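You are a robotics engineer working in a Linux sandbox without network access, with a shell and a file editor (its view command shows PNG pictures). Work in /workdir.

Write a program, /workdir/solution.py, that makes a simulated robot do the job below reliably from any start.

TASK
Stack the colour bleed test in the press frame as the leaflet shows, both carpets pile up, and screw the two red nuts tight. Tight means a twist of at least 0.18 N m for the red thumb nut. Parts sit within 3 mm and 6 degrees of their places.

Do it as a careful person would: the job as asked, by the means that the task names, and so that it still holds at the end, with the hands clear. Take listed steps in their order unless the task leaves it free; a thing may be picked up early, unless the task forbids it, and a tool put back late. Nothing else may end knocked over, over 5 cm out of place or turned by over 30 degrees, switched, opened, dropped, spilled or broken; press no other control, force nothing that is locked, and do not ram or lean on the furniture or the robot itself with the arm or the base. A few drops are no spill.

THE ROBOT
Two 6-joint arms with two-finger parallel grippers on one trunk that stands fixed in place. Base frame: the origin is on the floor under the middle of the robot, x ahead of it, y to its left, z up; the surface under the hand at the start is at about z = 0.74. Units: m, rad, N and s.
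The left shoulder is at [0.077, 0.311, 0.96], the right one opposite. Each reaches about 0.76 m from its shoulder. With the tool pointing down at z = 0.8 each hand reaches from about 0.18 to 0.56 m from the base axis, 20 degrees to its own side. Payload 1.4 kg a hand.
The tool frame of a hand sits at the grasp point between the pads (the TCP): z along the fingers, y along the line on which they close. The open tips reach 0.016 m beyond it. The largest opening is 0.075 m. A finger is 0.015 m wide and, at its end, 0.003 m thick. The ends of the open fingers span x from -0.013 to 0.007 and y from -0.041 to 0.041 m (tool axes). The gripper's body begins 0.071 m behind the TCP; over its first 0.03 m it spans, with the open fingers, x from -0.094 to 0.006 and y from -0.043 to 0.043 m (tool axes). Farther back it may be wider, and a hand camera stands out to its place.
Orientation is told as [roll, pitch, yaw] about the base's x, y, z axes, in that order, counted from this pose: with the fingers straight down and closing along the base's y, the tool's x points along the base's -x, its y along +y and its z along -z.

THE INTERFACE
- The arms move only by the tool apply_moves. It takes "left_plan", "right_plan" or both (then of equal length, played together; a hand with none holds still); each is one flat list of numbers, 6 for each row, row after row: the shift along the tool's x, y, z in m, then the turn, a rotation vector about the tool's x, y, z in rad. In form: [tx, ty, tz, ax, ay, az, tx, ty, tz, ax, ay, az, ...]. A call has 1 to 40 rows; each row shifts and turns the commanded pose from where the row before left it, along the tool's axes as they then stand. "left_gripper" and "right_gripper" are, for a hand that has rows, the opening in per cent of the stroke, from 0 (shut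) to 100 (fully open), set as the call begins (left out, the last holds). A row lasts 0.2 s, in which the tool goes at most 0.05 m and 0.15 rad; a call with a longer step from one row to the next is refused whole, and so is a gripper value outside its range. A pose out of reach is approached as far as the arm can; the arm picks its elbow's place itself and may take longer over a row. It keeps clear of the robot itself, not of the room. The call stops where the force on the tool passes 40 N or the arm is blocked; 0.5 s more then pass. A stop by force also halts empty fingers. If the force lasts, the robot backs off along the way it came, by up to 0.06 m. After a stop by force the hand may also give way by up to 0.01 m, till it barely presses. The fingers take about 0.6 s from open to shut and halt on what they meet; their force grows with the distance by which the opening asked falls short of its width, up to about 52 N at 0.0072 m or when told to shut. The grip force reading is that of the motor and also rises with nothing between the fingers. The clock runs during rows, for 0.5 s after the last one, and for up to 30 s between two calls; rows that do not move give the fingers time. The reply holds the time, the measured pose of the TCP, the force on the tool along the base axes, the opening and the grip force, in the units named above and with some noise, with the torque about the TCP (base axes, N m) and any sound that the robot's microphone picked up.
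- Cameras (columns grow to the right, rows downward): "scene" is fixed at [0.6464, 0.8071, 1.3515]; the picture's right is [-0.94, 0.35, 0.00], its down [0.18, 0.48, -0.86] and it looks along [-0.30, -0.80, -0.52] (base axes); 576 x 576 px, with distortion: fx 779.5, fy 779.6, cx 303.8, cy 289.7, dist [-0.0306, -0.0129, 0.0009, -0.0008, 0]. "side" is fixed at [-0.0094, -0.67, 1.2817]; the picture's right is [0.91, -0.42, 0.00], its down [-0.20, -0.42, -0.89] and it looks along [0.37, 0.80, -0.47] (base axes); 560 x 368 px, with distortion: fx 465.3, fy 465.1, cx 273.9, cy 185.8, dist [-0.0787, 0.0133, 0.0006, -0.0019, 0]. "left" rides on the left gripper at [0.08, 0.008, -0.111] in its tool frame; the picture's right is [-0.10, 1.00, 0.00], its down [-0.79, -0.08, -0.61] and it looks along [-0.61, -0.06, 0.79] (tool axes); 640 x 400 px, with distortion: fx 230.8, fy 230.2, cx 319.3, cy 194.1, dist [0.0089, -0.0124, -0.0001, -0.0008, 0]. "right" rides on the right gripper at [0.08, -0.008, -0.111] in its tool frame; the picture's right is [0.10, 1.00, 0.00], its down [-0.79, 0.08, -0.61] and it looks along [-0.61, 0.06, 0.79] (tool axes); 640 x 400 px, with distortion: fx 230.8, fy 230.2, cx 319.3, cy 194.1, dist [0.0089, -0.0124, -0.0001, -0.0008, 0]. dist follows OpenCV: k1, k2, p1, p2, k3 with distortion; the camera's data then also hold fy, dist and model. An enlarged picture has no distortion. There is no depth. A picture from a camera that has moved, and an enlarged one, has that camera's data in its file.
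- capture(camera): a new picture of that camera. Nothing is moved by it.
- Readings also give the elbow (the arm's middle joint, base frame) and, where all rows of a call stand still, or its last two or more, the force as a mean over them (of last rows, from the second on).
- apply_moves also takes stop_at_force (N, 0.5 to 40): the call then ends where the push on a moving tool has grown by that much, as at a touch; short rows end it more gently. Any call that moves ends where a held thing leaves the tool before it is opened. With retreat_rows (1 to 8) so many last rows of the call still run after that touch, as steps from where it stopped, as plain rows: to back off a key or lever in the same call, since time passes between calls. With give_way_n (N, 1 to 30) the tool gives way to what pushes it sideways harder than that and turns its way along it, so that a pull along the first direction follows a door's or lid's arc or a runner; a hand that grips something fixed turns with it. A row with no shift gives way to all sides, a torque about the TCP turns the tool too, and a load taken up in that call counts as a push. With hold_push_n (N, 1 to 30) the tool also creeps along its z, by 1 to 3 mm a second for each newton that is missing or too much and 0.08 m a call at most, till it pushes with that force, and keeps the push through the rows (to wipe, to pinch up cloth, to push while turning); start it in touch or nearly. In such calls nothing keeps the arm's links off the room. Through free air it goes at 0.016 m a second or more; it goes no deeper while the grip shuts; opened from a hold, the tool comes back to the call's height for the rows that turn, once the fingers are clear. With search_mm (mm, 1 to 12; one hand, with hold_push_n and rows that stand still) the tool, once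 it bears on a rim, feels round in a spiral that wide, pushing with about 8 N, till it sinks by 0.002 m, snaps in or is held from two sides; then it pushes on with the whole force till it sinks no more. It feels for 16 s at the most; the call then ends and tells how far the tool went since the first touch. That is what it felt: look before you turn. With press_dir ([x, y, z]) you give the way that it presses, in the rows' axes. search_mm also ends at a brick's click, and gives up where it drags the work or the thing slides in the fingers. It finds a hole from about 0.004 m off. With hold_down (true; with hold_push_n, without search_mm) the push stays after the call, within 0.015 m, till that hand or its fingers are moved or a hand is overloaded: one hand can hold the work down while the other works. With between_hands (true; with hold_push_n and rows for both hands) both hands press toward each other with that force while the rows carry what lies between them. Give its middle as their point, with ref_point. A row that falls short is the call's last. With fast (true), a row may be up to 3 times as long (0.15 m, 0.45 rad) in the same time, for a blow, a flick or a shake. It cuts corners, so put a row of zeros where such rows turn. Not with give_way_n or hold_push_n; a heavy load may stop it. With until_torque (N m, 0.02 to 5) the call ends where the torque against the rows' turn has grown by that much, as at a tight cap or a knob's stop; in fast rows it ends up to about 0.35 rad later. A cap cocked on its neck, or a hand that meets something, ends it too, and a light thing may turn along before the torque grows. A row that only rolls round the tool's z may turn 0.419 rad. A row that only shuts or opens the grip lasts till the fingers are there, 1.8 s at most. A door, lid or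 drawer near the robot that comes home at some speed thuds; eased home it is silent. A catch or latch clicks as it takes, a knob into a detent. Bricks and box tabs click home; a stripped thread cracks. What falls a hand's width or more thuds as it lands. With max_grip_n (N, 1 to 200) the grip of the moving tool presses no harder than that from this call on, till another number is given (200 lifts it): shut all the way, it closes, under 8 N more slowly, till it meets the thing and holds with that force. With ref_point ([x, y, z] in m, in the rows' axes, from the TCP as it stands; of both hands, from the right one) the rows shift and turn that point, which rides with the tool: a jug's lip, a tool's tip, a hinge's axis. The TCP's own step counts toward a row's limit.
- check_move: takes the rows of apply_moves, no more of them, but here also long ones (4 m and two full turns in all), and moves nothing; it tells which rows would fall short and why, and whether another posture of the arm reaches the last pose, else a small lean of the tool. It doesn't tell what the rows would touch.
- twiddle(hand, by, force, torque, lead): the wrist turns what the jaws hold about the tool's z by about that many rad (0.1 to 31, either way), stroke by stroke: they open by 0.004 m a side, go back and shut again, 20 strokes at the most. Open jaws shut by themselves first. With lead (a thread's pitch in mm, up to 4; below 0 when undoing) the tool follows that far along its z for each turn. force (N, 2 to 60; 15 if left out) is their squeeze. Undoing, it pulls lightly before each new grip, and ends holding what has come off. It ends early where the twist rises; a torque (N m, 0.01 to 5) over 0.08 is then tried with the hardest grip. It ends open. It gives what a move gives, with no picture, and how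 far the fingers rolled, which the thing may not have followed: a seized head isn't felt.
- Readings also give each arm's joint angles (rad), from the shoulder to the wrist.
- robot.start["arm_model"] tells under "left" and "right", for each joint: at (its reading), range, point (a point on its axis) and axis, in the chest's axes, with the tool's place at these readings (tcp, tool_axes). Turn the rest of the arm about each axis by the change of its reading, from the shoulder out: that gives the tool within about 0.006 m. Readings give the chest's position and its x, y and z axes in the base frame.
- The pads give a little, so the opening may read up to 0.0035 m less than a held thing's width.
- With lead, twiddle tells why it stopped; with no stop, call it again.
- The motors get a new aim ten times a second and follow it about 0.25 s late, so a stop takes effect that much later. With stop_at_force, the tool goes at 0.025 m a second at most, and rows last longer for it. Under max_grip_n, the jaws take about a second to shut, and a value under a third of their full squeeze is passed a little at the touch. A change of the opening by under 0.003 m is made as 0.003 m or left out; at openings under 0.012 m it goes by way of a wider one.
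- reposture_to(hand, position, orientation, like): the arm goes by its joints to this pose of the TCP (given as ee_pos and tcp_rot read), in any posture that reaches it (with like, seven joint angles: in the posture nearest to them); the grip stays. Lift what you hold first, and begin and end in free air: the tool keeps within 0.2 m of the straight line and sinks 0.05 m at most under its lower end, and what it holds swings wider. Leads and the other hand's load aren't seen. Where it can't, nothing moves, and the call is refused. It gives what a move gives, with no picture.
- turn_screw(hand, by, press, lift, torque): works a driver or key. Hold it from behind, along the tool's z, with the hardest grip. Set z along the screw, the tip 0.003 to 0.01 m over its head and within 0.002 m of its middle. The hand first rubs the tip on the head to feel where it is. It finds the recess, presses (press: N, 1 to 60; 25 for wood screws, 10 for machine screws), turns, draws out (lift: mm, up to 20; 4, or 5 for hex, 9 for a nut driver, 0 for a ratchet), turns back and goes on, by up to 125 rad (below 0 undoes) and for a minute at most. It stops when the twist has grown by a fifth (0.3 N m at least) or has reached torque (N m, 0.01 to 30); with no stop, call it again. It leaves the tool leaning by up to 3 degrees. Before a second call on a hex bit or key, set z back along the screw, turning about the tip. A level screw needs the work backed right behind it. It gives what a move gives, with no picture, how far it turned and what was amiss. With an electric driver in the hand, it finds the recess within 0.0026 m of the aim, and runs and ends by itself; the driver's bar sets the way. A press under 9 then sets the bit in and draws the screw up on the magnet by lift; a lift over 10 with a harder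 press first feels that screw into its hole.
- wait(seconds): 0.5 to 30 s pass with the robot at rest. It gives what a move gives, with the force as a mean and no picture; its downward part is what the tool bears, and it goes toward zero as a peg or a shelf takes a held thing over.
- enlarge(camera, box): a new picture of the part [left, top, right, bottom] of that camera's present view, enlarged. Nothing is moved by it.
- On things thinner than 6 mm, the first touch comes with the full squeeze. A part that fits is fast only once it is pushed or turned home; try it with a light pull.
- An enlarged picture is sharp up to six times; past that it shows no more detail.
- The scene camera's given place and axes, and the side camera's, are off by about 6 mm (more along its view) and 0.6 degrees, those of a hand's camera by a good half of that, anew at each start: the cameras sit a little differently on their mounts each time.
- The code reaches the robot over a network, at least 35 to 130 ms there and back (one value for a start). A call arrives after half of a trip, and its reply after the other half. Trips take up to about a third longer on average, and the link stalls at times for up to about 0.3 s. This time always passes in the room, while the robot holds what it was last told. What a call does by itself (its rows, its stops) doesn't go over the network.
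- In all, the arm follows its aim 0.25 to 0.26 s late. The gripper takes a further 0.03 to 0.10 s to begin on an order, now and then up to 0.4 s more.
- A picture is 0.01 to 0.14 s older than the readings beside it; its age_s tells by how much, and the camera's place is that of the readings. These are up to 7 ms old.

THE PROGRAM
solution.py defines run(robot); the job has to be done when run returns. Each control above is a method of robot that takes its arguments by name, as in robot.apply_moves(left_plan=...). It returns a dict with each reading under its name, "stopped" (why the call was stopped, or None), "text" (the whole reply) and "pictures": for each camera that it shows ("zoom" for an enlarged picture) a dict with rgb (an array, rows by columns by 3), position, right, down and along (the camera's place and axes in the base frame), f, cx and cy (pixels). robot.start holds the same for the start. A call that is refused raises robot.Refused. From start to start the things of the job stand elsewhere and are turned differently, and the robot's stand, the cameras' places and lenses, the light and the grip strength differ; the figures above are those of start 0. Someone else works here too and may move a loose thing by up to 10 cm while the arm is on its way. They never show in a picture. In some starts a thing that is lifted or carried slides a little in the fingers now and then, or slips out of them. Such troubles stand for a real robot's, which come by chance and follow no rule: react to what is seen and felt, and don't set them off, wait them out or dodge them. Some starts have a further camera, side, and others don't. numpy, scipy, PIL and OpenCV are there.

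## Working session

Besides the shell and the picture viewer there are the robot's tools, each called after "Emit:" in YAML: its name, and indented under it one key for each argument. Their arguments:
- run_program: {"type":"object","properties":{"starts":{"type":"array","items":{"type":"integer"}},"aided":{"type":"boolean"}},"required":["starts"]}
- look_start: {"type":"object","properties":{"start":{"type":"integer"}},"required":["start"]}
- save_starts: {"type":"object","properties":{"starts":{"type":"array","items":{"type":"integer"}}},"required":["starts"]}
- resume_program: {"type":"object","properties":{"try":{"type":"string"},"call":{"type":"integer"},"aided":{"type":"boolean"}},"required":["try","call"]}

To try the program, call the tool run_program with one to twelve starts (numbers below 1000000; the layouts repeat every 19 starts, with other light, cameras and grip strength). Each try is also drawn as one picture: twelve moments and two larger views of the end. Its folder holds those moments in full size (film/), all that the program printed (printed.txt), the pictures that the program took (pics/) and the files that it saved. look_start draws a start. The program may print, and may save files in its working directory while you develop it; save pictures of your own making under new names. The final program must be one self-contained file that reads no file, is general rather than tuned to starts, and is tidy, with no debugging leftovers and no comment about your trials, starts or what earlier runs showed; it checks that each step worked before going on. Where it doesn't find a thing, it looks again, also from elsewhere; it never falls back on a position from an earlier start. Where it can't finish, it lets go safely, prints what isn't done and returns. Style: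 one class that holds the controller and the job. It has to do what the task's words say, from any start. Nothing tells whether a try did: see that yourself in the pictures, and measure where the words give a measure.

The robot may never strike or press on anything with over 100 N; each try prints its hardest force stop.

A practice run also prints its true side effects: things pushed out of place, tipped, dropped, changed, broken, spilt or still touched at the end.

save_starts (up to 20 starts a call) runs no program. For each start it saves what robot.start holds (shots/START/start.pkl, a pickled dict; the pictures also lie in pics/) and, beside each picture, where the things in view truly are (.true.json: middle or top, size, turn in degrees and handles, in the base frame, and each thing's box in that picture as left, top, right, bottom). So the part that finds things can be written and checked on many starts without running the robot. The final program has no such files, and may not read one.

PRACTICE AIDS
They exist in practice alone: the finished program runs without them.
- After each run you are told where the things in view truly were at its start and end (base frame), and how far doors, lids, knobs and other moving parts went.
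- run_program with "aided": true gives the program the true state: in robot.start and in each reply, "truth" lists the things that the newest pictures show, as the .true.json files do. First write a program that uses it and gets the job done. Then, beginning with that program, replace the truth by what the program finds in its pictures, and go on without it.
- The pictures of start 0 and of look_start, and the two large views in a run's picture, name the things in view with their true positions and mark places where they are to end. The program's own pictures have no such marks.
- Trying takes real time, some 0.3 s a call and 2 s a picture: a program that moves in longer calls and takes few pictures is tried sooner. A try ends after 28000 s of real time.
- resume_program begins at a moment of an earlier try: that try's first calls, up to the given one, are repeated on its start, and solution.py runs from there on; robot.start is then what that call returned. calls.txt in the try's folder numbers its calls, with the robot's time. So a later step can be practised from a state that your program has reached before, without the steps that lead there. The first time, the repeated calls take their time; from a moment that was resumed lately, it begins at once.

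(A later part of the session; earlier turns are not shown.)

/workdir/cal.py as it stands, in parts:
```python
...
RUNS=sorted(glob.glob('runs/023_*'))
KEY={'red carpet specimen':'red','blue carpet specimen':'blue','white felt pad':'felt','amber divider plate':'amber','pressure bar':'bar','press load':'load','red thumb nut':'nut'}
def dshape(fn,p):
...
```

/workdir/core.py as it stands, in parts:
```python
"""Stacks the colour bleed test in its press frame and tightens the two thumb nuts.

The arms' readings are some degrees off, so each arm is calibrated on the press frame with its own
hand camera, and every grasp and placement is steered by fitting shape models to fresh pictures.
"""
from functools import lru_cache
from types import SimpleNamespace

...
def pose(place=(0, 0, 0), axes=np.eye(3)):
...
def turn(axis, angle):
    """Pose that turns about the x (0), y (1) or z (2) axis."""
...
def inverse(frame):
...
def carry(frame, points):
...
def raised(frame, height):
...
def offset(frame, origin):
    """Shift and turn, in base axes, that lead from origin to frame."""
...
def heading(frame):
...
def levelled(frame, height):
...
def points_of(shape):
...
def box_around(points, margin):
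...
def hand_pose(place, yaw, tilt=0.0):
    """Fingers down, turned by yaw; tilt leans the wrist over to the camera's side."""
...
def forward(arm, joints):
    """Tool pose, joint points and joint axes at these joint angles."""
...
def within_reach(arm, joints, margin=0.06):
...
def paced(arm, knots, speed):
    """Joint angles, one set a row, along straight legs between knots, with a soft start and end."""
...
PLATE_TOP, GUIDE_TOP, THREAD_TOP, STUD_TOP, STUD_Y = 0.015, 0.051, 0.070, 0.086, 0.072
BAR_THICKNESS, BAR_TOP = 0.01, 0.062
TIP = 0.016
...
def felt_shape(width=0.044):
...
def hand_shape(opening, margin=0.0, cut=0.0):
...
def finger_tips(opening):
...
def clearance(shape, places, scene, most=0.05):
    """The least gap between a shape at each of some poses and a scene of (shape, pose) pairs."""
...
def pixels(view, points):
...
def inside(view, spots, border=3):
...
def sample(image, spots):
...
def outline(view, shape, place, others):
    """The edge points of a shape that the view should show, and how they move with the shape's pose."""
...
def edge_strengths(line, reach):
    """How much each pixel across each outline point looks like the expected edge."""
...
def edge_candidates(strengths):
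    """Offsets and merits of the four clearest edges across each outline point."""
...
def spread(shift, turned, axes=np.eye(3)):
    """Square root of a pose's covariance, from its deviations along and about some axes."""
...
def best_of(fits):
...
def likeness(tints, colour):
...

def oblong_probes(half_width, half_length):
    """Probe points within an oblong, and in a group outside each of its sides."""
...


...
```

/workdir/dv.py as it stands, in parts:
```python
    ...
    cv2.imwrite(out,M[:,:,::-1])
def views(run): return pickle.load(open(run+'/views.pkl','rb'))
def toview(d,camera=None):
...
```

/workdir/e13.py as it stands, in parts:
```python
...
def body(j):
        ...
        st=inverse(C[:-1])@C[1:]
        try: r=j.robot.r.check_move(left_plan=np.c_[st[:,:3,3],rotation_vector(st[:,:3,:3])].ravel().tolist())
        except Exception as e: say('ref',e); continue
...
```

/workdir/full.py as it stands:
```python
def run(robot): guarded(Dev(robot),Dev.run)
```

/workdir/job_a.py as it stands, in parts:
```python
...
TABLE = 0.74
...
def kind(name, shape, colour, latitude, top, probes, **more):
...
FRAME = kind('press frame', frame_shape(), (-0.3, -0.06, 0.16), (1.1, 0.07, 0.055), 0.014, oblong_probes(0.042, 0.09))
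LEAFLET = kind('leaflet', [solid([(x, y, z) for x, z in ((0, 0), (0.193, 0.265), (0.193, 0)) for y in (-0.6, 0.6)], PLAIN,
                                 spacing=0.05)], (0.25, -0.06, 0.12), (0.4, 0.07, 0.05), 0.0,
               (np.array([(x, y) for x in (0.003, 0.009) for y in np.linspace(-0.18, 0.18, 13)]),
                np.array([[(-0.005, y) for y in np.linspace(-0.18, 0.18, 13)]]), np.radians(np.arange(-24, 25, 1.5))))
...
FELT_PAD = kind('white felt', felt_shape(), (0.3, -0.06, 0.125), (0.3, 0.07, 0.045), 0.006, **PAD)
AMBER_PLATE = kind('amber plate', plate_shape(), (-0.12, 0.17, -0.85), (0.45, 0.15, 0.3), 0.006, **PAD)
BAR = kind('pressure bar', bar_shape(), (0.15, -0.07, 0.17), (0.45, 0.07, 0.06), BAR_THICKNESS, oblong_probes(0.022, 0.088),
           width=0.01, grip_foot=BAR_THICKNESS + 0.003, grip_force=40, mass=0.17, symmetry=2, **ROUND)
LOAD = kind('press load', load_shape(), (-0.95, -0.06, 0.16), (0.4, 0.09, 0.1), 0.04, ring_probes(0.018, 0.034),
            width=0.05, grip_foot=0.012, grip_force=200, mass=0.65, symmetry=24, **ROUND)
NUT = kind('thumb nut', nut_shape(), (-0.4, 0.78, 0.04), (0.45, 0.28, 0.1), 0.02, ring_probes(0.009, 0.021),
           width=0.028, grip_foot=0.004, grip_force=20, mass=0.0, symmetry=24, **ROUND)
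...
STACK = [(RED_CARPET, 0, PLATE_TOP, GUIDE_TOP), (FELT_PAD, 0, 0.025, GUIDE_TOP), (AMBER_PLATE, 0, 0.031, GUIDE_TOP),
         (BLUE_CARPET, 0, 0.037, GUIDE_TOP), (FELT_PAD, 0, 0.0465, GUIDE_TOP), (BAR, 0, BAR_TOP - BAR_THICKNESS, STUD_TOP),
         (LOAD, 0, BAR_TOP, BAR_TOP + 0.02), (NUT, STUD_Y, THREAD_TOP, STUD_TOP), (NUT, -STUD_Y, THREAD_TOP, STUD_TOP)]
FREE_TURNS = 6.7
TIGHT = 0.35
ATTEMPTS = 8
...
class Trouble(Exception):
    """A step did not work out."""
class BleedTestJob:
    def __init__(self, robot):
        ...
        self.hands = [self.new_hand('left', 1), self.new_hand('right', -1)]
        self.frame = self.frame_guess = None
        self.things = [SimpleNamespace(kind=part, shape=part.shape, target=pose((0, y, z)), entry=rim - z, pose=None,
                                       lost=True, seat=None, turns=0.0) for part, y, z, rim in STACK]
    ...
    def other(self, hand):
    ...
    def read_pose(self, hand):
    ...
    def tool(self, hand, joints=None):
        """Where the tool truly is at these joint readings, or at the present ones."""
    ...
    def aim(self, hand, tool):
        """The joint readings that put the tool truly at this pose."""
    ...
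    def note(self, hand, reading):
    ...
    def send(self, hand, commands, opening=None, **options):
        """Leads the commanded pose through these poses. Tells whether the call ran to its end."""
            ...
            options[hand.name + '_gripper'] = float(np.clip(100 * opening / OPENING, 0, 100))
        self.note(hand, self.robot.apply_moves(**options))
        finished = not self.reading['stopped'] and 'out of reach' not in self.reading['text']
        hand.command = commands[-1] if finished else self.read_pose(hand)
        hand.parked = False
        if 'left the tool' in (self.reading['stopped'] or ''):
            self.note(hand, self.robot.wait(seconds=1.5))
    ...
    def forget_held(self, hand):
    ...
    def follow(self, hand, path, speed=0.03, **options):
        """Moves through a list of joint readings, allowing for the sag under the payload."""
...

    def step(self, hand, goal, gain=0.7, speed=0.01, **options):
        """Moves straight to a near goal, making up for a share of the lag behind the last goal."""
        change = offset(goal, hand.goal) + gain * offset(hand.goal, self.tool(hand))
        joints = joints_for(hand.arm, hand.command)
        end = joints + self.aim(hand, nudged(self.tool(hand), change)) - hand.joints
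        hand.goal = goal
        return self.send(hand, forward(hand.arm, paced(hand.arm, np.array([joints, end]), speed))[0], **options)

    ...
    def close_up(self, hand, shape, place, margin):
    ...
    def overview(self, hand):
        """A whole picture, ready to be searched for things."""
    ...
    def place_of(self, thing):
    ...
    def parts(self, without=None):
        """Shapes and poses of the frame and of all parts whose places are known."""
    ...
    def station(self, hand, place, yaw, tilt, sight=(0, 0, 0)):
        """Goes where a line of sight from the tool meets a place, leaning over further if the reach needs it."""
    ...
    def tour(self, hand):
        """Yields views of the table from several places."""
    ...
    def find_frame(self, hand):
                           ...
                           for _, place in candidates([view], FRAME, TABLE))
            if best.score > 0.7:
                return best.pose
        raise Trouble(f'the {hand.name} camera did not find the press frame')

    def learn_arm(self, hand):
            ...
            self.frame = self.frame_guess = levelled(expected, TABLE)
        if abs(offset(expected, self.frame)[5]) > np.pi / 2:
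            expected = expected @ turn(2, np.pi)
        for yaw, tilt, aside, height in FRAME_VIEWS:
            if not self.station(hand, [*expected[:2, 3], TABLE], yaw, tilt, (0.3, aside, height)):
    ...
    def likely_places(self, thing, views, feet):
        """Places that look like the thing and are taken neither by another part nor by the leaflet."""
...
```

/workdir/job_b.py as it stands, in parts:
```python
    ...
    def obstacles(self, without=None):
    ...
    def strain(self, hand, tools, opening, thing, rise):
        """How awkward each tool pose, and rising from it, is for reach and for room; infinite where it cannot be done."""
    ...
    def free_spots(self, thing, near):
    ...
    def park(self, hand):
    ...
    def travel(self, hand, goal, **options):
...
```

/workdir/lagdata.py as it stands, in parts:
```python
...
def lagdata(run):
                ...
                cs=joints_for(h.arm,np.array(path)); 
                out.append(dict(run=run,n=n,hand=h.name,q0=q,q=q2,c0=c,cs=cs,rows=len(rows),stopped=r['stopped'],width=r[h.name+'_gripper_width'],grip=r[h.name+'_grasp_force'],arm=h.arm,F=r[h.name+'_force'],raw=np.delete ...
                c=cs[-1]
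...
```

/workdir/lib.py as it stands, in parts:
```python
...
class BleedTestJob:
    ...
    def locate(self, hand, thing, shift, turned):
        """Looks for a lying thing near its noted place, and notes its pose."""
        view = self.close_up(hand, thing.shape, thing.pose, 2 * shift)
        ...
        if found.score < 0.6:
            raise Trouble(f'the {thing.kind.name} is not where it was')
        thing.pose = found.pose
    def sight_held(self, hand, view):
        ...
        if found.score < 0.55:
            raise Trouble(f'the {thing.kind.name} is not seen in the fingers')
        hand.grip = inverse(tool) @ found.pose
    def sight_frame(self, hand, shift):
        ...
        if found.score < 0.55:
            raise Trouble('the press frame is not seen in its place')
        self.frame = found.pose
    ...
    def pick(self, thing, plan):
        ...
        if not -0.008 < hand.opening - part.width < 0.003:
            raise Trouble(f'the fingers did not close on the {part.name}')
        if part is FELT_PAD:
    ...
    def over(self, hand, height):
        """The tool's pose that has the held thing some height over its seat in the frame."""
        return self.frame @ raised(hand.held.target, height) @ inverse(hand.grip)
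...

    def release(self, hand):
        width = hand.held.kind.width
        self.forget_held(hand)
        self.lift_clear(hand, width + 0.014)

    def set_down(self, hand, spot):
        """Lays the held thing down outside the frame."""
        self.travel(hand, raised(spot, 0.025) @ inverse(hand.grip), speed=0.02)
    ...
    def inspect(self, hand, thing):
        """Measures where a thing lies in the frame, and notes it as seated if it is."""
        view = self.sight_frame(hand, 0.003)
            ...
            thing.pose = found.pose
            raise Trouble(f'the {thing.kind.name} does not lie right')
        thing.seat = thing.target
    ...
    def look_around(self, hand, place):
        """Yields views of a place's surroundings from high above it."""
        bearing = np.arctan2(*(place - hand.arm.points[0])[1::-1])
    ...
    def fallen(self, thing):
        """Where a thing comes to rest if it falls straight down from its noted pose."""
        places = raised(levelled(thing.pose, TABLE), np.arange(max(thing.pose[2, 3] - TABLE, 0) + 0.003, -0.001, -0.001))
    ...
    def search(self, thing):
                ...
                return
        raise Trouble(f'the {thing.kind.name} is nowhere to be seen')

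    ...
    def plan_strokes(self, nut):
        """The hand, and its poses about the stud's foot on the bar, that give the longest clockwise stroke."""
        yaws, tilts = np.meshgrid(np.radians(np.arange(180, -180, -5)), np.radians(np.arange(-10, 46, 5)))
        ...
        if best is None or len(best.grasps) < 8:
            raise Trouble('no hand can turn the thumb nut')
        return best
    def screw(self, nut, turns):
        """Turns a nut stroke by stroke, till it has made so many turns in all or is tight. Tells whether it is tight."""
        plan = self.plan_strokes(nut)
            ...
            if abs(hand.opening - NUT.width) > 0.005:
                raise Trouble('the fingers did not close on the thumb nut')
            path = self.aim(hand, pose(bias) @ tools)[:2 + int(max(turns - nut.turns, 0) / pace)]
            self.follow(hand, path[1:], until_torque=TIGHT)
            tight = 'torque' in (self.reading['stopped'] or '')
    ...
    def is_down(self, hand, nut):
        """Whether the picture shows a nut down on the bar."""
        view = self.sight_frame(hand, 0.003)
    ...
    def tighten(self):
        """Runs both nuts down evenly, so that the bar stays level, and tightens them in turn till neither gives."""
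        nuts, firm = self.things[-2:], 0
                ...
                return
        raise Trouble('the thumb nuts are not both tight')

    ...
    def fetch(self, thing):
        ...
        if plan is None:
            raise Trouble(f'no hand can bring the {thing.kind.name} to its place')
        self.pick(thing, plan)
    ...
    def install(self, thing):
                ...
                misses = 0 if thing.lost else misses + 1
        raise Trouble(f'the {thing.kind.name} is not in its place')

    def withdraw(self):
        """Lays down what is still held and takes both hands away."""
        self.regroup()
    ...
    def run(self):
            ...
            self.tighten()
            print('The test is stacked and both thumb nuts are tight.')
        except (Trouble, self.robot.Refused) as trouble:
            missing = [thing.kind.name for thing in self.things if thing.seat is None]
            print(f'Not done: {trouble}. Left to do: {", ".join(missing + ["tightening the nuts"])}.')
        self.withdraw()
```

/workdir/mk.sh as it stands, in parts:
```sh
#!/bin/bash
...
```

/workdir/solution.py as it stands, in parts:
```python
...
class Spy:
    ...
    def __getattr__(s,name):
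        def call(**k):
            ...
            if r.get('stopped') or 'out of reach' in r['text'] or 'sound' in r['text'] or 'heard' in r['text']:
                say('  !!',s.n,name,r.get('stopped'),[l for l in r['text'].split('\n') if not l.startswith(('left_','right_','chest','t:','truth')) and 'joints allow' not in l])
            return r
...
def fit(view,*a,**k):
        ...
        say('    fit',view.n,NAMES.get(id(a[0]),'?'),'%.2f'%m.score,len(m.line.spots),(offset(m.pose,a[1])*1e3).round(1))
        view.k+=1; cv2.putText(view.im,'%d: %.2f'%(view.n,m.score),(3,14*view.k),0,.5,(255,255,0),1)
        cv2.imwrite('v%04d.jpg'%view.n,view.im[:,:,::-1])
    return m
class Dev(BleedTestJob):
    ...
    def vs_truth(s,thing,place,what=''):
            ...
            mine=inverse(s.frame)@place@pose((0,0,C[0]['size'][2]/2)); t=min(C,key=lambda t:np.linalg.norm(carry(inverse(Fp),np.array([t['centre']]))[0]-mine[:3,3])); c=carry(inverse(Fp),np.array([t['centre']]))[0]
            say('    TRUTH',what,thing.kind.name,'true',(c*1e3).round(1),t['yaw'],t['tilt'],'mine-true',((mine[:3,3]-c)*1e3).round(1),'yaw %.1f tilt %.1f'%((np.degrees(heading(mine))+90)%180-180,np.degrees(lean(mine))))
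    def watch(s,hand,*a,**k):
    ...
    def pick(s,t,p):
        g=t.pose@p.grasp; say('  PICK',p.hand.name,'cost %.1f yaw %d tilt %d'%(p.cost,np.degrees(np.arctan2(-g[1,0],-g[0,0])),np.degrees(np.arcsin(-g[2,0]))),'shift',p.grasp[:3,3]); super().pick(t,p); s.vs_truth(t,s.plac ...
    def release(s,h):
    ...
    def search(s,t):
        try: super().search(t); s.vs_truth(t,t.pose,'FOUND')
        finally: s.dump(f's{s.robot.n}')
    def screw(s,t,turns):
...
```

```bash
cd /workdir && cat > job_c.py <<'EOF'

    # --------------------------------------------------------------------------------------- measuring

    def locate(self, hand, thing, shift, turned):
        """Looks for a lying thing near its noted place, and notes its pose."""
        view = self.close_up(hand, thing.shape, thing.pose, 2 * shift)
        found = fit([view], thing.shape, thing.pose, self.parts(thing), spread([shift, shift, 0.002], [0.001, 0.001, turned]))
        if found.score < 0.6:
            raise Trouble(f'the {thing.kind.name} is not where it was')
        thing.pose = found.pose

    def sight_frame(self, hand, shift):
        """A close view of the frame and of what is held over it, and the frame's fit to that view."""
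        shown = [(FRAME.shape, self.frame)] + [(h.held.shape, self.place_of(h.held)) for h in self.hands if h.held]
        view = self.snap(hand, np.vstack([carry(place, box_around(points_of(shape), 0.004)) for shape, place in shown]))
        return view, fit([view], FRAME.shape, self.frame, self.parts(FRAME), spread([shift] * 3, [3 * shift] * 3))

    def frame_views(self, hand, shift):
        """Views from a hand and from its witness, tied together by the frame so that the arms' errors drop out."""
        view, found = self.sight_frame(hand, shift)
        self.frame_lost = found.score < 0.55
        if self.frame_lost:
            raise Trouble('the press frame is not seen in its place')
        self.frame, views = found.pose, [view]
        if not self.other(hand).parked:
            view, found = self.sight_frame(self.other(hand), 0.004)
            view.camera = self.frame @ inverse(found.pose) @ view.camera
            views += [view] * int(found.score > 0.55)
        return views

    def watch(self, hand, shift):
        """Measures the frame, and how the held thing sits in the fingers: as before, unless it has clearly slid or swung."""
        views, thing = self.frame_views(hand, shift), hand.held
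        axes = turn(2, heading(self.tool(hand)))[:3, :3]
        kept, slid = (fit(views, thing.shape, self.place_of(thing), self.parts(thing), spread(shifts, turns, axes))
                      for shifts, turns in (([0.0007] * 3, [0.003, 0.003, 0.008]), ([0.003, 0.001, 0.004], [0.02, 0.08, 0.04])))
        found = slid if slid.score > kept.score + 0.04 else kept
        if found.score < 0.55:
            raise Trouble(f'the {thing.kind.name} is not seen in the fingers')
        hand.grip = inverse(self.tool(hand)) @ found.pose

    def misfit(self, thing, place):
        """How far a thing at some pose is from its seat: aside, upward, and by its lean at the ends."""
        error = inverse(self.frame @ thing.target) @ place
        return SimpleNamespace(aside=np.hypot(*error[:2, 3]), height=error[2, 3],
                               lean=lean(error) * abs(points_of(thing.shape)[:, :2]).max())

    def crooked(self, thing):
        """The poses of a thing that has one end on its seat and the other caught on the guides or on a stud."""
        length = 2 * points_of(thing.shape)[:, 1].max()
        return [self.frame @ raised(thing.target, thing.entry / 2) @ turn(0, way * np.arcsin(thing.entry / length))
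                for way in (1, -1) if thing.kind.symmetry == 2]

    def inspect(self, hand, thing):
        """Measures where a thing lies in the frame, and notes it as seated if it is."""
        views, seat = self.frame_views(hand, 0.003), self.frame @ thing.target
        for guesses in ([seat], [seat, raised(seat, thing.entry)] + self.crooked(thing)):
            found = best_of(fit(views, thing.shape, guess, self.parts(thing), spread([0.0015] * 3, [0.02] * 3)) for guess in guesses)
            misfit = self.misfit(thing, found.pose)
            if found.score > 0.55 and misfit.aside < 0.003 and -0.004 < misfit.height < 0.0035 - misfit.lean:
                thing.seat = thing.target
                return
        thing.pose = found.pose if found.score > 0.55 else thing.pose
        raise Trouble(f'the {thing.kind.name} does not lie right')

    # ---------------------------------------------------------------------------------------- handling

    def pick(self, thing, plan):
        hand, part = plan.hand, thing.kind
        self.travel(hand, raised(thing.pose @ plan.grasp, part.hover), opening=part.width + 0.02)
        self.locate(hand, thing, 0.005, 0.06)
        self.descend(hand, raised(thing.pose @ plan.grasp, part.hover - 0.02))
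        self.locate(hand, thing, 0.002, 0.02)
        goal = thing.pose @ plan.grasp
        for height in (0.01, 0.004, 0):
            self.descend(hand, raised(goal, height))
        self.squeeze(hand, 0, max_grip_n=part.grip_force)
        if not -0.008 < hand.opening - part.width < 0.003:
            raise Trouble(f'the fingers did not close on the {part.name}')
        if part is FELT_PAD:
            thing.shape = felt_shape(hand.opening + 0.0003)
        thing.pose = thing.pose @ inverse(plan.spin)
        hand.held, hand.payload, hand.grip = thing, part.mass, inverse(self.tool(hand)) @ thing.pose
        hand.grip[1, 3] = 0
        self.follow(hand, self.aim(hand, raised(goal, 0.03)), 0.01)

    def overhang(self, hand):
        """How far the finger tips reach below the held thing."""
        return max(0.0, -carry(inverse(hand.grip), finger_tips(hand.opening))[:, 2].min())

    def over(self, hand, height):
        """The tool's pose that has the held thing some height over its seat in the frame."""
        return self.frame @ raised(hand.held.target, height) @ inverse(hand.grip)

    def held_misfit(self, hand):
        return self.misfit(hand.held, self.place_of(hand.held))

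    def line_up(self, hand):
        """Brings the held thing by sight to just above the guides, studs or peg that are to take it."""
        entry = hand.held.entry
        self.watch(hand, 0.005)
        for heights in ((0.016, 0.011), (0.01, 0.008), (0.007, 0.006)):
            for height in heights:
                self.descend(hand, self.over(hand, entry + height), 0.8)
            self.watch(hand, 0.002)
            if self.held_misfit(hand).aside < 0.0025:
                break
        for height in (0.007, 0.0045, 0.003, 0.0025, 0.002, 0.0015):
            self.descend(hand, self.over(hand, entry + height))
            if height < 0.004 and self.held_misfit(hand).aside < 0.0008:
                break

    def lower(self, hand):
        """Glides down with the held thing, wiggling where it catches, and checks that it has gone into its place."""
        thing, low = hand.held, self.overhang(hand)
        first = max(thing.entry - 0.003, low)
        for height in np.linspace(first, low - 0.0015, 2 + int((first - low) / 0.007)):
            for radius in (0.003, 0.004, 0.005, 0.005, None):
                self.descend(hand, self.over(hand, height), 0.4, 0.004)
                if self.held_misfit(hand).height < max(height, low) + 0.0025:
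                    break
                if radius is None:
                    raise Trouble(f'the {thing.kind.name} does not go down into its place')
                self.wiggle(hand, radius)
        self.watch(hand, 0.002)
        misfit = self.held_misfit(hand)
        if misfit.aside > 0.003 or misfit.height + misfit.lean > self.overhang(hand) + 0.005:
            raise Trouble(f'the {thing.kind.name} has caught on its way down')

    def lift_clear(self, hand, opening=None):
        """Takes the push off, opens the fingers if told to, and draws them straight up."""
        self.follow(hand, hand.joints, 0.005)
        if opening:
            self.squeeze(hand, opening)
        self.follow(hand, self.aim(hand, raised(self.tool(hand), 0.05)), 0.012)

    def release(self, hand):
        self.lift_clear(hand, self.forget_held(hand).kind.width + 0.014)

    def insert(self, hand):
        thing = hand.held
        self.travel(hand, self.over(hand, thing.entry + 0.025), speed=0.02)
        self.post_witness(hand, thing, self.frame @ raised(thing.target, thing.entry))
        try:
            self.line_up(hand)
            self.lower(hand)
        except Trouble:
            if hand.held:
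                raise
        if hand.held:
            self.forget_held(hand)
        self.lift_clear(hand, thing.kind.width + 0.014)
        self.inspect(hand, thing)

    def set_down(self, hand, spot):
        """Lays the held thing down outside the frame."""
        low = self.overhang(hand)
        self.travel(hand, raised(spot, low + 0.025) @ inverse(hand.grip), speed=0.02)
        for height in (0.012, 0.004, 0, -0.002):
            self.descend(hand, raised(spot, low + height) @ inverse(hand.grip))
        thing = self.forget_held(hand)
        thing.pose = levelled(thing.pose, spot[2, 3])
        self.lift_clear(hand, thing.kind.width + 0.014)

    def put_aside(self, hand):
        """Lays the held thing on a free spot nearby, or else back where it came from."""
        thing = hand.held
        spots = self.free_spots(thing, self.place_of(thing))[:600]
        tools = raised(spots, self.overhang(hand) + 0.003) @ inverse(hand.grip)
        cost = self.strain(hand, tools, thing.kind.width + 0.014, thing, 0.04) + np.arange(len(spots)) / 300
        self.set_down(hand, spots[cost.argmin()] if np.isfinite(cost).any() else thing.pose)
EOF
cat > job_d.py <<'EOF'

    # --------------------------------------------------------------------------------------- searching

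    def look_around(self, hand, place):
        """Yields views of a place's surroundings from high above it."""
        bearing = np.degrees(np.arctan2(*(place - hand.arm.points[0])[1::-1])) * hand.side
        for yaw, tilt in ((0, -10), (75, 10), (-75, 10)):
            if self.station(hand, [*place[:2], TABLE], bearing + yaw, tilt, (0.16, 0, 0.19)):
                yield self.overview(hand)

    def views_from(self, place):
        """Yields views, first round a place and then all over the table."""
        hands = sorted(self.hands, key=lambda hand: -hand.side * place[1])
        yield from self.look_around(hands[0], place)
        for hand in hands:
            yield from self.tour(hand)

    def fallen(self, thing):
        """Where a thing comes to rest if it falls straight down from its noted pose."""
        places = raised(levelled(thing.pose, TABLE), np.arange(max(thing.pose[2, 3] - TABLE, 0) + 0.003, -0.001, -0.001))
        touching = clearance(thing.shape, places, self.obstacles(thing)) < 0.0005
        return places[touching.argmax() if touching.any() else -1]

    def search(self, thing):
        """Finds a thing that is not where it should be: near where it was last, in the frame, or anywhere on the table."""
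        last, views = [] if thing.pose is None else [self.fallen(thing), thing.pose], []
        for view in self.views_from((last + [self.frame])[0][:3, 3]):
            views.append(view)
            flat = self.likely_places(thing, views, thing.kind.feet)
            guesses = [(place, 0.001) for place in flat] + [(place, 0.08) for place in flat + last + self.crooked(thing)]
            fits = [fit(views[-2:], thing.shape, place, self.parts(thing), spread([0.004, 0.004, 0.001 + tip / 30], [tip, tip, 0.05]))
                    for place, tip in guesses * (len(views) > 1)]
            best = best_of(found for found in fits if shows(views, thing.kind, found.pose))
            if best.score > 0.6:
                thing.pose, thing.lost = best.pose, False
                return
        raise Trouble(f'the {thing.kind.name} is nowhere to be seen')

    # -------------------------------------------------------------------------------------------- nuts

    def stud_foot(self, nut):
        return pose(carry(self.frame, np.array([[0, nut.target[1, 3], BAR_TOP]]))[0])

    def plan_strokes(self, nut):
        """The hand, and its poses about the stud's foot on the bar, that give the longest clockwise stroke."""
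        yaws, tilts = np.meshgrid(np.radians(np.arange(180, -180, -5)), np.radians(np.arange(-10, 46, 5)))
        grasps = hand_pose((0, 0, 0), yaws, tilts) @ pose((0.005, 0, 0.012 - TIP))
        grasps = raised(grasps, 0.005 - carry(grasps, finger_tips(NUT.width))[..., 2].min(-1))
        tools, plans = (self.stud_foot(nut) @ grasps).reshape(-1, 4, 4), []
        scene = [item for item in self.parts() if item[0] is LOAD.shape] + self.leaflet
        for hand in self.hands:
            joints = self.aim(hand, np.stack([tools, raised(tools, 0.03)]))
            gaps = np.min([self.room(hand, joints[0], hand_shape(NUT.width + wider), scene) for wider in (0, 0.016)], 0)
            able = (within_reach(hand.arm, joints, 0.08).all(0) & (gaps > 0.006)).reshape(yaws.shape)
            for row, allowed, room in zip(grasps, able, gaps.reshape(yaws.shape)):
                for first in np.flatnonzero(allowed):
                    span = (first + np.arange(np.argmin(np.r_[np.roll(allowed, -first)[:37], False]))) % len(row)
                    plans.append(SimpleNamespace(hand=hand, grasps=row[span], merit=len(span) * min(room[span].min(), 0.012) ** 0.3))
        best = max(plans, key=lambda plan: plan.merit, default=None)
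        if best is None or len(best.grasps) < 8:
            raise Trouble('no hand can turn the thumb nut')
        return best

    def screw(self, nut, turns):
        """Turns a nut stroke by stroke, till it has made so many turns in all or is tight. Tells whether it is tight."""
        plan = self.plan_strokes(nut)
        hand, wide = plan.hand, NUT.width + 0.016
        self.travel(hand, raised(self.stud_foot(nut) @ plan.grasps[0], 0.04), opening=wide)
        self.frame_views(hand, 0.004)
        tools, bias = self.stud_foot(nut) @ plan.grasps, np.zeros(3)
        pace = offset(tools[0], tools[1])[5] / (2 * np.pi)
        for height in (0.025, 0.012, 0.004, 0):
            self.descend(hand, raised(tools[0], height))
        while True:
            self.squeeze(hand, 0, max_grip_n=40)
            if abs(hand.opening - NUT.width) > 0.005:
                raise Trouble('the fingers did not close on the thumb nut')
            path = self.aim(hand, pose(bias) @ tools)[:2 + int(max(turns - nut.turns, 0) / pace)]
            self.follow(hand, path[1:], until_torque=TIGHT)
            tight = 'torque' in (self.reading['stopped'] or '')
            reached = abs(path[:, 5] - hand.joints[5]).argmin()
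            nut.turns += reached * pace
            if tight or nut.turns >= turns or reached == 0:
                self.lift_clear(hand, wide)
                return tight and self.is_down(hand, nut)
            self.squeeze(hand, wide)
            self.follow(hand, path[reached::-1])
            bias += 0.6 * offset(tools[0], self.tool(hand))[:3]

    def is_down(self, hand, nut):
        """Whether the picture shows a nut down on the bar."""
        views = self.frame_views(hand, 0.003)
        guess = self.frame @ raised(nut.target, (BAR_TOP - THREAD_TOP) / 2)
        found = fit(views, nut.shape, guess, self.parts(nut), spread([0.0004, 0.0004, 0.004], [0.001] * 3))
        return found.score > 0.5 and found.pose[2, 3] < guess[2, 3]

    def tighten(self):
        """Runs both nuts down evenly, so that the bar stays level, and tightens them in turn till neither gives."""
        nuts, firm = self.things[-2:], 0
        for visit in range(2 * ATTEMPTS):
            nut = nuts[visit % 2]
            before = nut.turns
            try:
                tight = self.screw(nut, FREE_TURNS + 0.3 * visit if visit < 2 else max(nut.turns, FREE_TURNS) + 1)
                firm = (firm if nut.turns - before < 0.15 else 0) + 1 if tight else 0
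            except Trouble as trouble:
                firm = 0
                self.regroup(trouble)
            if firm == 2:
                return
        raise Trouble('the thumb nuts are not both tight')

    # ----------------------------------------------------------------------------------------- the job

    def relay(self, thing):
        """Moves a thing that no hand can take straight to its seat to a spot on the table from where one can."""
        target = self.frame @ thing.target
        for spot in self.free_spots(thing, thing.pose)[:1500:25]:
            plan = self.plan(thing, spot, target, thing.entry) and self.plan(thing, thing.pose, spot, 0.0, (0, 7, -7, 13, -13))
            if plan:
                self.pick(thing, plan)
                return self.set_down(plan.hand, spot)

    def fetch(self, thing):
        """Takes a thing in a hand that can seat it."""
        if thing.lost:
            self.search(thing)
        for _ in range(2):
            plan = self.plan(thing, thing.pose, self.frame @ thing.target, thing.entry)
            if plan:
                self.pick(thing, plan)
                return plan.hand
            self.relay(thing)
        raise Trouble(f'no hand can bring the {thing.kind.name} to its place')

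    def holder(self, thing):
        return next((hand for hand in self.hands if hand.held is thing), None)

    def regroup(self, trouble):
        """After a mishap, draws low hands straight up, and looks for the frame if that was missed."""
        print(f'Mishap: {trouble}.')
        for hand in self.hands:
            self.note(hand, self.robot.wait(seconds=0.5))
            if self.tool(hand)[2, 3] < TABLE + 0.13:
                with suppress(Trouble):
                    self.lift_clear(hand, None if hand.held else hand.opening + 0.014)
        if self.frame_lost:
            found = self.find_frame(next(hand for hand in self.hands if not hand.held))
            self.frame, self.frame_lost = levelled(found, TABLE), False

    def install(self, thing):
        """Brings a part to its seat. After a mishap it is tried again, with a fresh grasp every second time."""
        misses = 0
        for _ in range(ATTEMPTS):
            try:
                if misses > 1:
                    self.put_aside(self.holder(thing))
                    misses = 0
                return self.insert(self.holder(thing) or self.fetch(thing))
            except Trouble as trouble:
                self.regroup(trouble)
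                thing.lost = not self.holder(thing)
                misses = 0 if thing.lost else misses + 1
        raise Trouble(f'the {thing.kind.name} is not in its place')

    def withdraw(self):
        """Lays down what is still held and takes both hands away."""
        for hand in 2 * self.hands:
            try:
                if hand.held:
                    self.put_aside(hand)
                self.park(hand)
            except Trouble as trouble:
                self.frame_lost = False
                self.regroup(trouble)

    def run(self):
        try:
            self.survey()
            for thing in self.things:
                self.install(thing)
            self.tighten()
            print('The test is stacked and both thumb nuts are tight.')
        except Trouble as trouble:
            missing = [thing.kind.name for thing in self.things if thing.seat is None]
            print(f'Not done: {trouble}. Left to do: {", ".join(missing + ["tightening the nuts"])}.')
        self.withdraw()
EOF
python - <<'EOF'
import re
p='/workdir/job_a.py'; s=open(p).read()
s=s.replace('''    def step(self, hand, goal, gain=0.7, speed=0.01, **options):
        """Moves straight to a near goal, making up for a share of the lag behind the last goal."""
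        change = offset(goal, hand.goal) + gain * offset(hand.goal, self.tool(hand))
''','''    def descend(self, hand, goal, gain=0.7, speed=0.01):
        """Moves straight to a near goal, making up for a share of the lag behind the last goal.

        It never turns back upward, for the joints' friction would swallow the next steps down.
        """
        change = offset(goal, hand.goal) + gain * offset(hand.goal, self.tool(hand))
        change[2] = min(change[2], 0)
''')
s=s.replace('''        return self.send(hand, forward(hand.arm, paced(hand.arm, np.array([joints, end]), speed))[0], **options)''','''        self.send(hand, forward(hand.arm, paced(hand.arm, np.array([joints, end]), speed))[0])''')
s=s.replace('''        self.note(hand, self.robot.apply_moves(**options))
''','''        try:
            self.note(hand, self.robot.apply_moves(**options))
        except self.robot.Refused as refusal:
            raise Trouble(f'a move was refused: {refusal}') from refusal
''')
s=s.replace('''        self.frame = self.frame_guess = None
''','''        self.frame, self.frame_guess, self.frame_lost = None, None, False
''')
s=s.replace('''            if best.score > 0.7:
                return best.pose
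''','''            if best.score > 0.7:
                flipped = self.frame is not None and abs(offset(best.pose, self.frame)[5]) > np.pi / 2
                return best.pose @ turn(2, np.pi * flipped)
''')
s=s.replace('''        if abs(offset(expected, self.frame)[5]) > np.pi / 2:
            expected = expected @ turn(2, np.pi)
''','')
open(p,'w').write(s)
p='/workdir/core.py'; s=open(p).read()
s=s.replace("from functools import lru_cache\n","from contextlib import suppress\nfrom functools import lru_cache\n")
s=s.replace('''def oblong_probes(''','''def shows(views, kind, place):
    """Whether some view shows a kind's colour where the top of a thing of that kind would be."""
    points = carry(place, np.c_[kind.probes[0], np.full(len(kind.probes[0]), kind.top)])
    return any(likeness(sample(view.tints, pixels(view, points)[0][None]) - view.table, kind.colour).mean() > 0.4
               for view in views if inside(view, pixels(view, points)[0]).all())


def oblong_probes(''')
open(p,'w').write(s)
p='/workdir/job_c.py'; s=open(p).read()
s=s.replace('''    def release(self, hand):
        self.lift_clear(hand, self.forget_held(hand).kind.width + 0.014)

''','')
open(p,'w').write(s)
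p='/workdir/job_b.py'; s=open(p).read()
open(p,'w').write(s)
EOF
cat > devbase.py <<'EOF'


# ---- dev only
import pickle,time,traceback,sys
np.set_printoptions(precision=4,suppress=True,linewidth=220)
def say(*a): print(*a,file=open('out.txt','a'))
class Spy:
    def __init__(s,robot): s.r=robot; s.start=robot.start; s.Refused=robot.Refused; s.n=0; s.t=0; s.last=None; s.log=[]; s.truth=robot.start.get('truth')
    def __getattr__(s,name):
        def call(**k):
            r=getattr(s.r,name)(**k); s.n+=1; s.last=r; s.t=r.get('t',s.t)
            if 'truth' in r: s.truth=r['truth']
            s.log.append((name,k,{a:b for a,b in r.items() if a not in('pictures','text')}))
            if r.get('stopped') or 'out of reach' in r['text'] or 'sound' in r['text'] or 'heard' in r['text'] or 'leant' in r['text']:
                say('  !!',s.n,name,[l for l in r['text'].split('\n') if not l.startswith(('left_','right_','chest','t:','truth')) and 'joints allow' not in l])
            return r
        return call
_fit=fit
PARTS=[k[0] for k in STACK]; KINDS=[FRAME,LEAFLET]+PARTS; NAMES={id(k.shape):k.name for k in KINDS}
def fit(views,shape,guess,others,doubt):
    m=_fit(views,shape,guess,others,doubt); counts=[]
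    for view in views:
        if not hasattr(view,'n'): continue
        if not hasattr(view,'im'): view.im=view.rgb.copy(); view.k=0
        line=outline(view,shape,m.pose,others); counts.append(len(line.spots))
        if len(line.spots) and len(views)<3:
            o,me=edge_candidates(edge_strengths(line,5)); odds=(me*np.exp(-.5*(o/.875)**2)).sum(1)
            for u,od in zip(line.spots,odds): cv2.circle(view.im,tuple((u*16).astype(int)),10,(0,255,0) if od>.1 else (255,0,255),-1,cv2.LINE_AA,4)
            view.k+=1; cv2.putText(view.im,'%d: %.2f'%(view.n,m.score),(3,14*view.k),0,.5,(255,255,0),1)
            cv2.imwrite('v%04d.jpg'%view.n,view.im[:,:,::-1])
    if counts: say('    fit',[v.n for v in views][-3:],NAMES.get(id(shape),'?'),'%.2f'%m.score,counts[-3:],(offset(m.pose,guess)*1e3).round(1))
    return m
class Dev(BleedTestJob):
    def __init__(s,robot):
        super().__init__(Spy(robot)); s.views=[]
    def snap(s,hand,points=None):
        v=super().snap(hand,points); v.n=s.robot.n
        p=s.robot.last['pictures'][hand.name if points is None else 'zoom']
        s.views.append(dict(n=v.n,hand=hand.name,joints=hand.joints,ways=hand.ways,payload=hand.payload,opening=hand.opening,camera=v.camera,tool=s.tool(hand),focal=v.focal,centre=v.centre,full=points is None,truth=s.robot.last.get('truth'),tag=getattr(s,'tag',''),
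            jpg=cv2.imencode('.jpg',v.rgb,[1,97])[1],frame=s.frame,hands=[(h.opening,s.tool(h),h.parked) for h in s.hands],places=[s.place_of(t) for t in s.things],held=[i for i,t in enumerate(s.things) if s.holder(t)],caller=[f.name for f in traceback.extract_stack()[-8:]]))
        return v
    def descend(s,hand,goal,*a,**k):
        super().descend(hand,goal,*a,**k); m=s.held_misfit(hand) if hand.held else None
        say('    step',s.robot.n,'err',(offset(s.tool(hand),goal)*1e3).round(1),'lag',(offset(s.read_pose(hand),hand.command)*1e3).round(1)[:3],'h %.1f'%(m.height*1e3) if m else '')
    def squeeze(s,hand,*a,**k):
        super().squeeze(hand,*a,**k); say('    squeeze',s.robot.n,hand.opening,s.reading[hand.name+'_grasp_force'])
    def wiggle(s,hand,radius):
        a=s.tool(hand); super().wiggle(hand,radius); say('    WIGGLE',s.robot.n,radius,(offset(s.tool(hand),a)*1e3).round(1))
    def vs_truth(s,thing,place,what=''):
        T=s.robot.truth or []; F=[t for t in T if t['name']=='press frame']; key=thing.kind.name.split()[-1 if thing.kind in(BAR,LOAD,NUT) else 0 if thing.kind is not FELT_PAD else 1]
        C=[t for t in T if key in t['name'] and 'strip' not in t['name'] and (key not in('red','blue') or 'specimen' in t['name'])]
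        if F and C:
            Fp=pose([*F[0]['centre'][:2],.74])@turn(2,np.radians(F[0]['yaw']+90)); Fp=Fp if abs(offset(Fp,s.frame)[5])<1.5 else Fp@turn(2,np.pi)
            mine=inverse(s.frame)@place@pose((0,0,C[0]['size'][2]/2)); t=min(C,key=lambda t:np.linalg.norm(carry(inverse(Fp),np.array([t['centre']]))[0]-mine[:3,3])); c=carry(inverse(Fp),np.array([t['centre']]))[0]
            say('    TRUTH',what,thing.kind.name,'true',(c*1e3).round(1),t['yaw'],t['tilt'],'mine-true',((mine[:3,3]-c)*1e3).round(1),'yaw %.1f tilt %.1f'%((np.degrees(heading(mine))+90)%180-180,np.degrees(lean(mine))))
    def watch(s,hand,*a,**k):
        super().watch(hand,*a,**k); s.vs_truth(hand.held,s.place_of(hand.held),'watch'); s.views[-1].update(result=s.place_of(hand.held),frame2=s.frame)
    def survey(s):
        super().survey(); s.dump('survey'); say('SURVEY',s.robot.n,s.frame[:3,3],[None if t.pose is None else t.pose[:2,3].round(3).tolist() for t in s.things])
    def install(s,t):
        i=[x is t for x in s.things].index(True); s.tag=i; say('PART',i,t.kind.name,s.robot.n,s.robot.t); super().install(t); s.dump(f'p{i}'); say('DONE',i,'call',s.robot.n)
    def pick(s,t,p):
        g=t.pose@p.grasp; say('  PICK',p.hand.name,'cost %.1f yaw %d tilt %d'%(p.cost,np.degrees(np.arctan2(-g[1,0],-g[0,0])),np.degrees(np.arcsin(-g[2,0]))),'shift',p.grasp[:3,3]); super().pick(t,p)
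    def post_witness(s,h,t,p):
        super().post_witness(h,t,p); w=s.other(h); say('  WITNESS',s.robot.n,not w.parked,((s.tool(w)@w.mount-s.frame)[:3,3]*1e3).round())
    def misfit(s,t,p):
        m=super().misfit(t,p)
        if sys._getframe(1).f_code.co_name=='inspect': say('    MISFIT %.1f %.1f %.1f'%(m.aside*1e3,m.height*1e3,m.lean*1e3)); s.vs_truth(t,p,'END')
        return m
    def regroup(s,trouble):
        say('  REGROUP',s.robot.n,repr(trouble)); super().regroup(trouble)
    def search(s,t):
        try: super().search(t); s.vs_truth(t,t.pose,'FOUND')
        finally: s.dump(f's{s.robot.n}')
    def screw(s,t,turns):
        tight=super().screw(t,turns); k,r=[(k,r) for n,k,r in s.robot.log if 'until_torque' in k][-1]; h='left' if 'left_plan' in k else 'right'
        say('  SCREW',s.robot.n,h,tight,'%.2f'%t.turns,r[h+'_moment']); return tight
    def tighten(s):
        s.tag=9; say('PART',9,'tighten',s.robot.n,s.robot.t); super().tighten(); say('DONE',9,'call',s.robot.n)
    def is_down(s,h,t):
        r=super().is_down(h,t); say('  DOWN',r,[(x['centre'],x['yaw'],x['tilt']) for x in s.robot.truth or [] if x['name'] in('red thumb nut','press frame','pressure bar')]); return r
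    def dump(s,name='state'):
        pickle.dump(dict({k:v for k,v in s.__dict__.items() if k not in('robot','views')},n=s.robot.n,start={k:v for k,v in s.robot.start.items()}),open(name+'.pkl','wb'))
    def finish_log(s):
        pickle.dump(s.views,open('views.pkl','wb')); pickle.dump(s.robot.log,open('log.pkl','wb'))
    def restore(s,path):
        d=pickle.load(open(path,'rb')); s.robot.n=d.pop('n'); s.robot.start=d.pop('start'); s.__dict__.update(d)
        for t,k in zip(s.things,PARTS): t.kind=k; t.shape=t.shape if any(h.held is t for h in s.hands) else k.shape
    @classmethod
    def resumed(cls,robot,path):
        s=cls.__new__(cls); s.robot=Spy(robot); s.views=[]; s.restore(path); return s
def guarded(job,body):
    t=time.time()
    try: body(job)
    except BaseException as e:
        say(traceback.format_exc()); print('EXC',repr(e)[:200])
    say('real',round(time.time()-t),'cpu',round(time.process_time()),'sim',job.robot.t,'calls',job.robot.n); job.finish_log()
EOF
./mk.sh full.py && echo built; python -m pyflakes lib.py 2>/dev/null | head
```

```text
built
```

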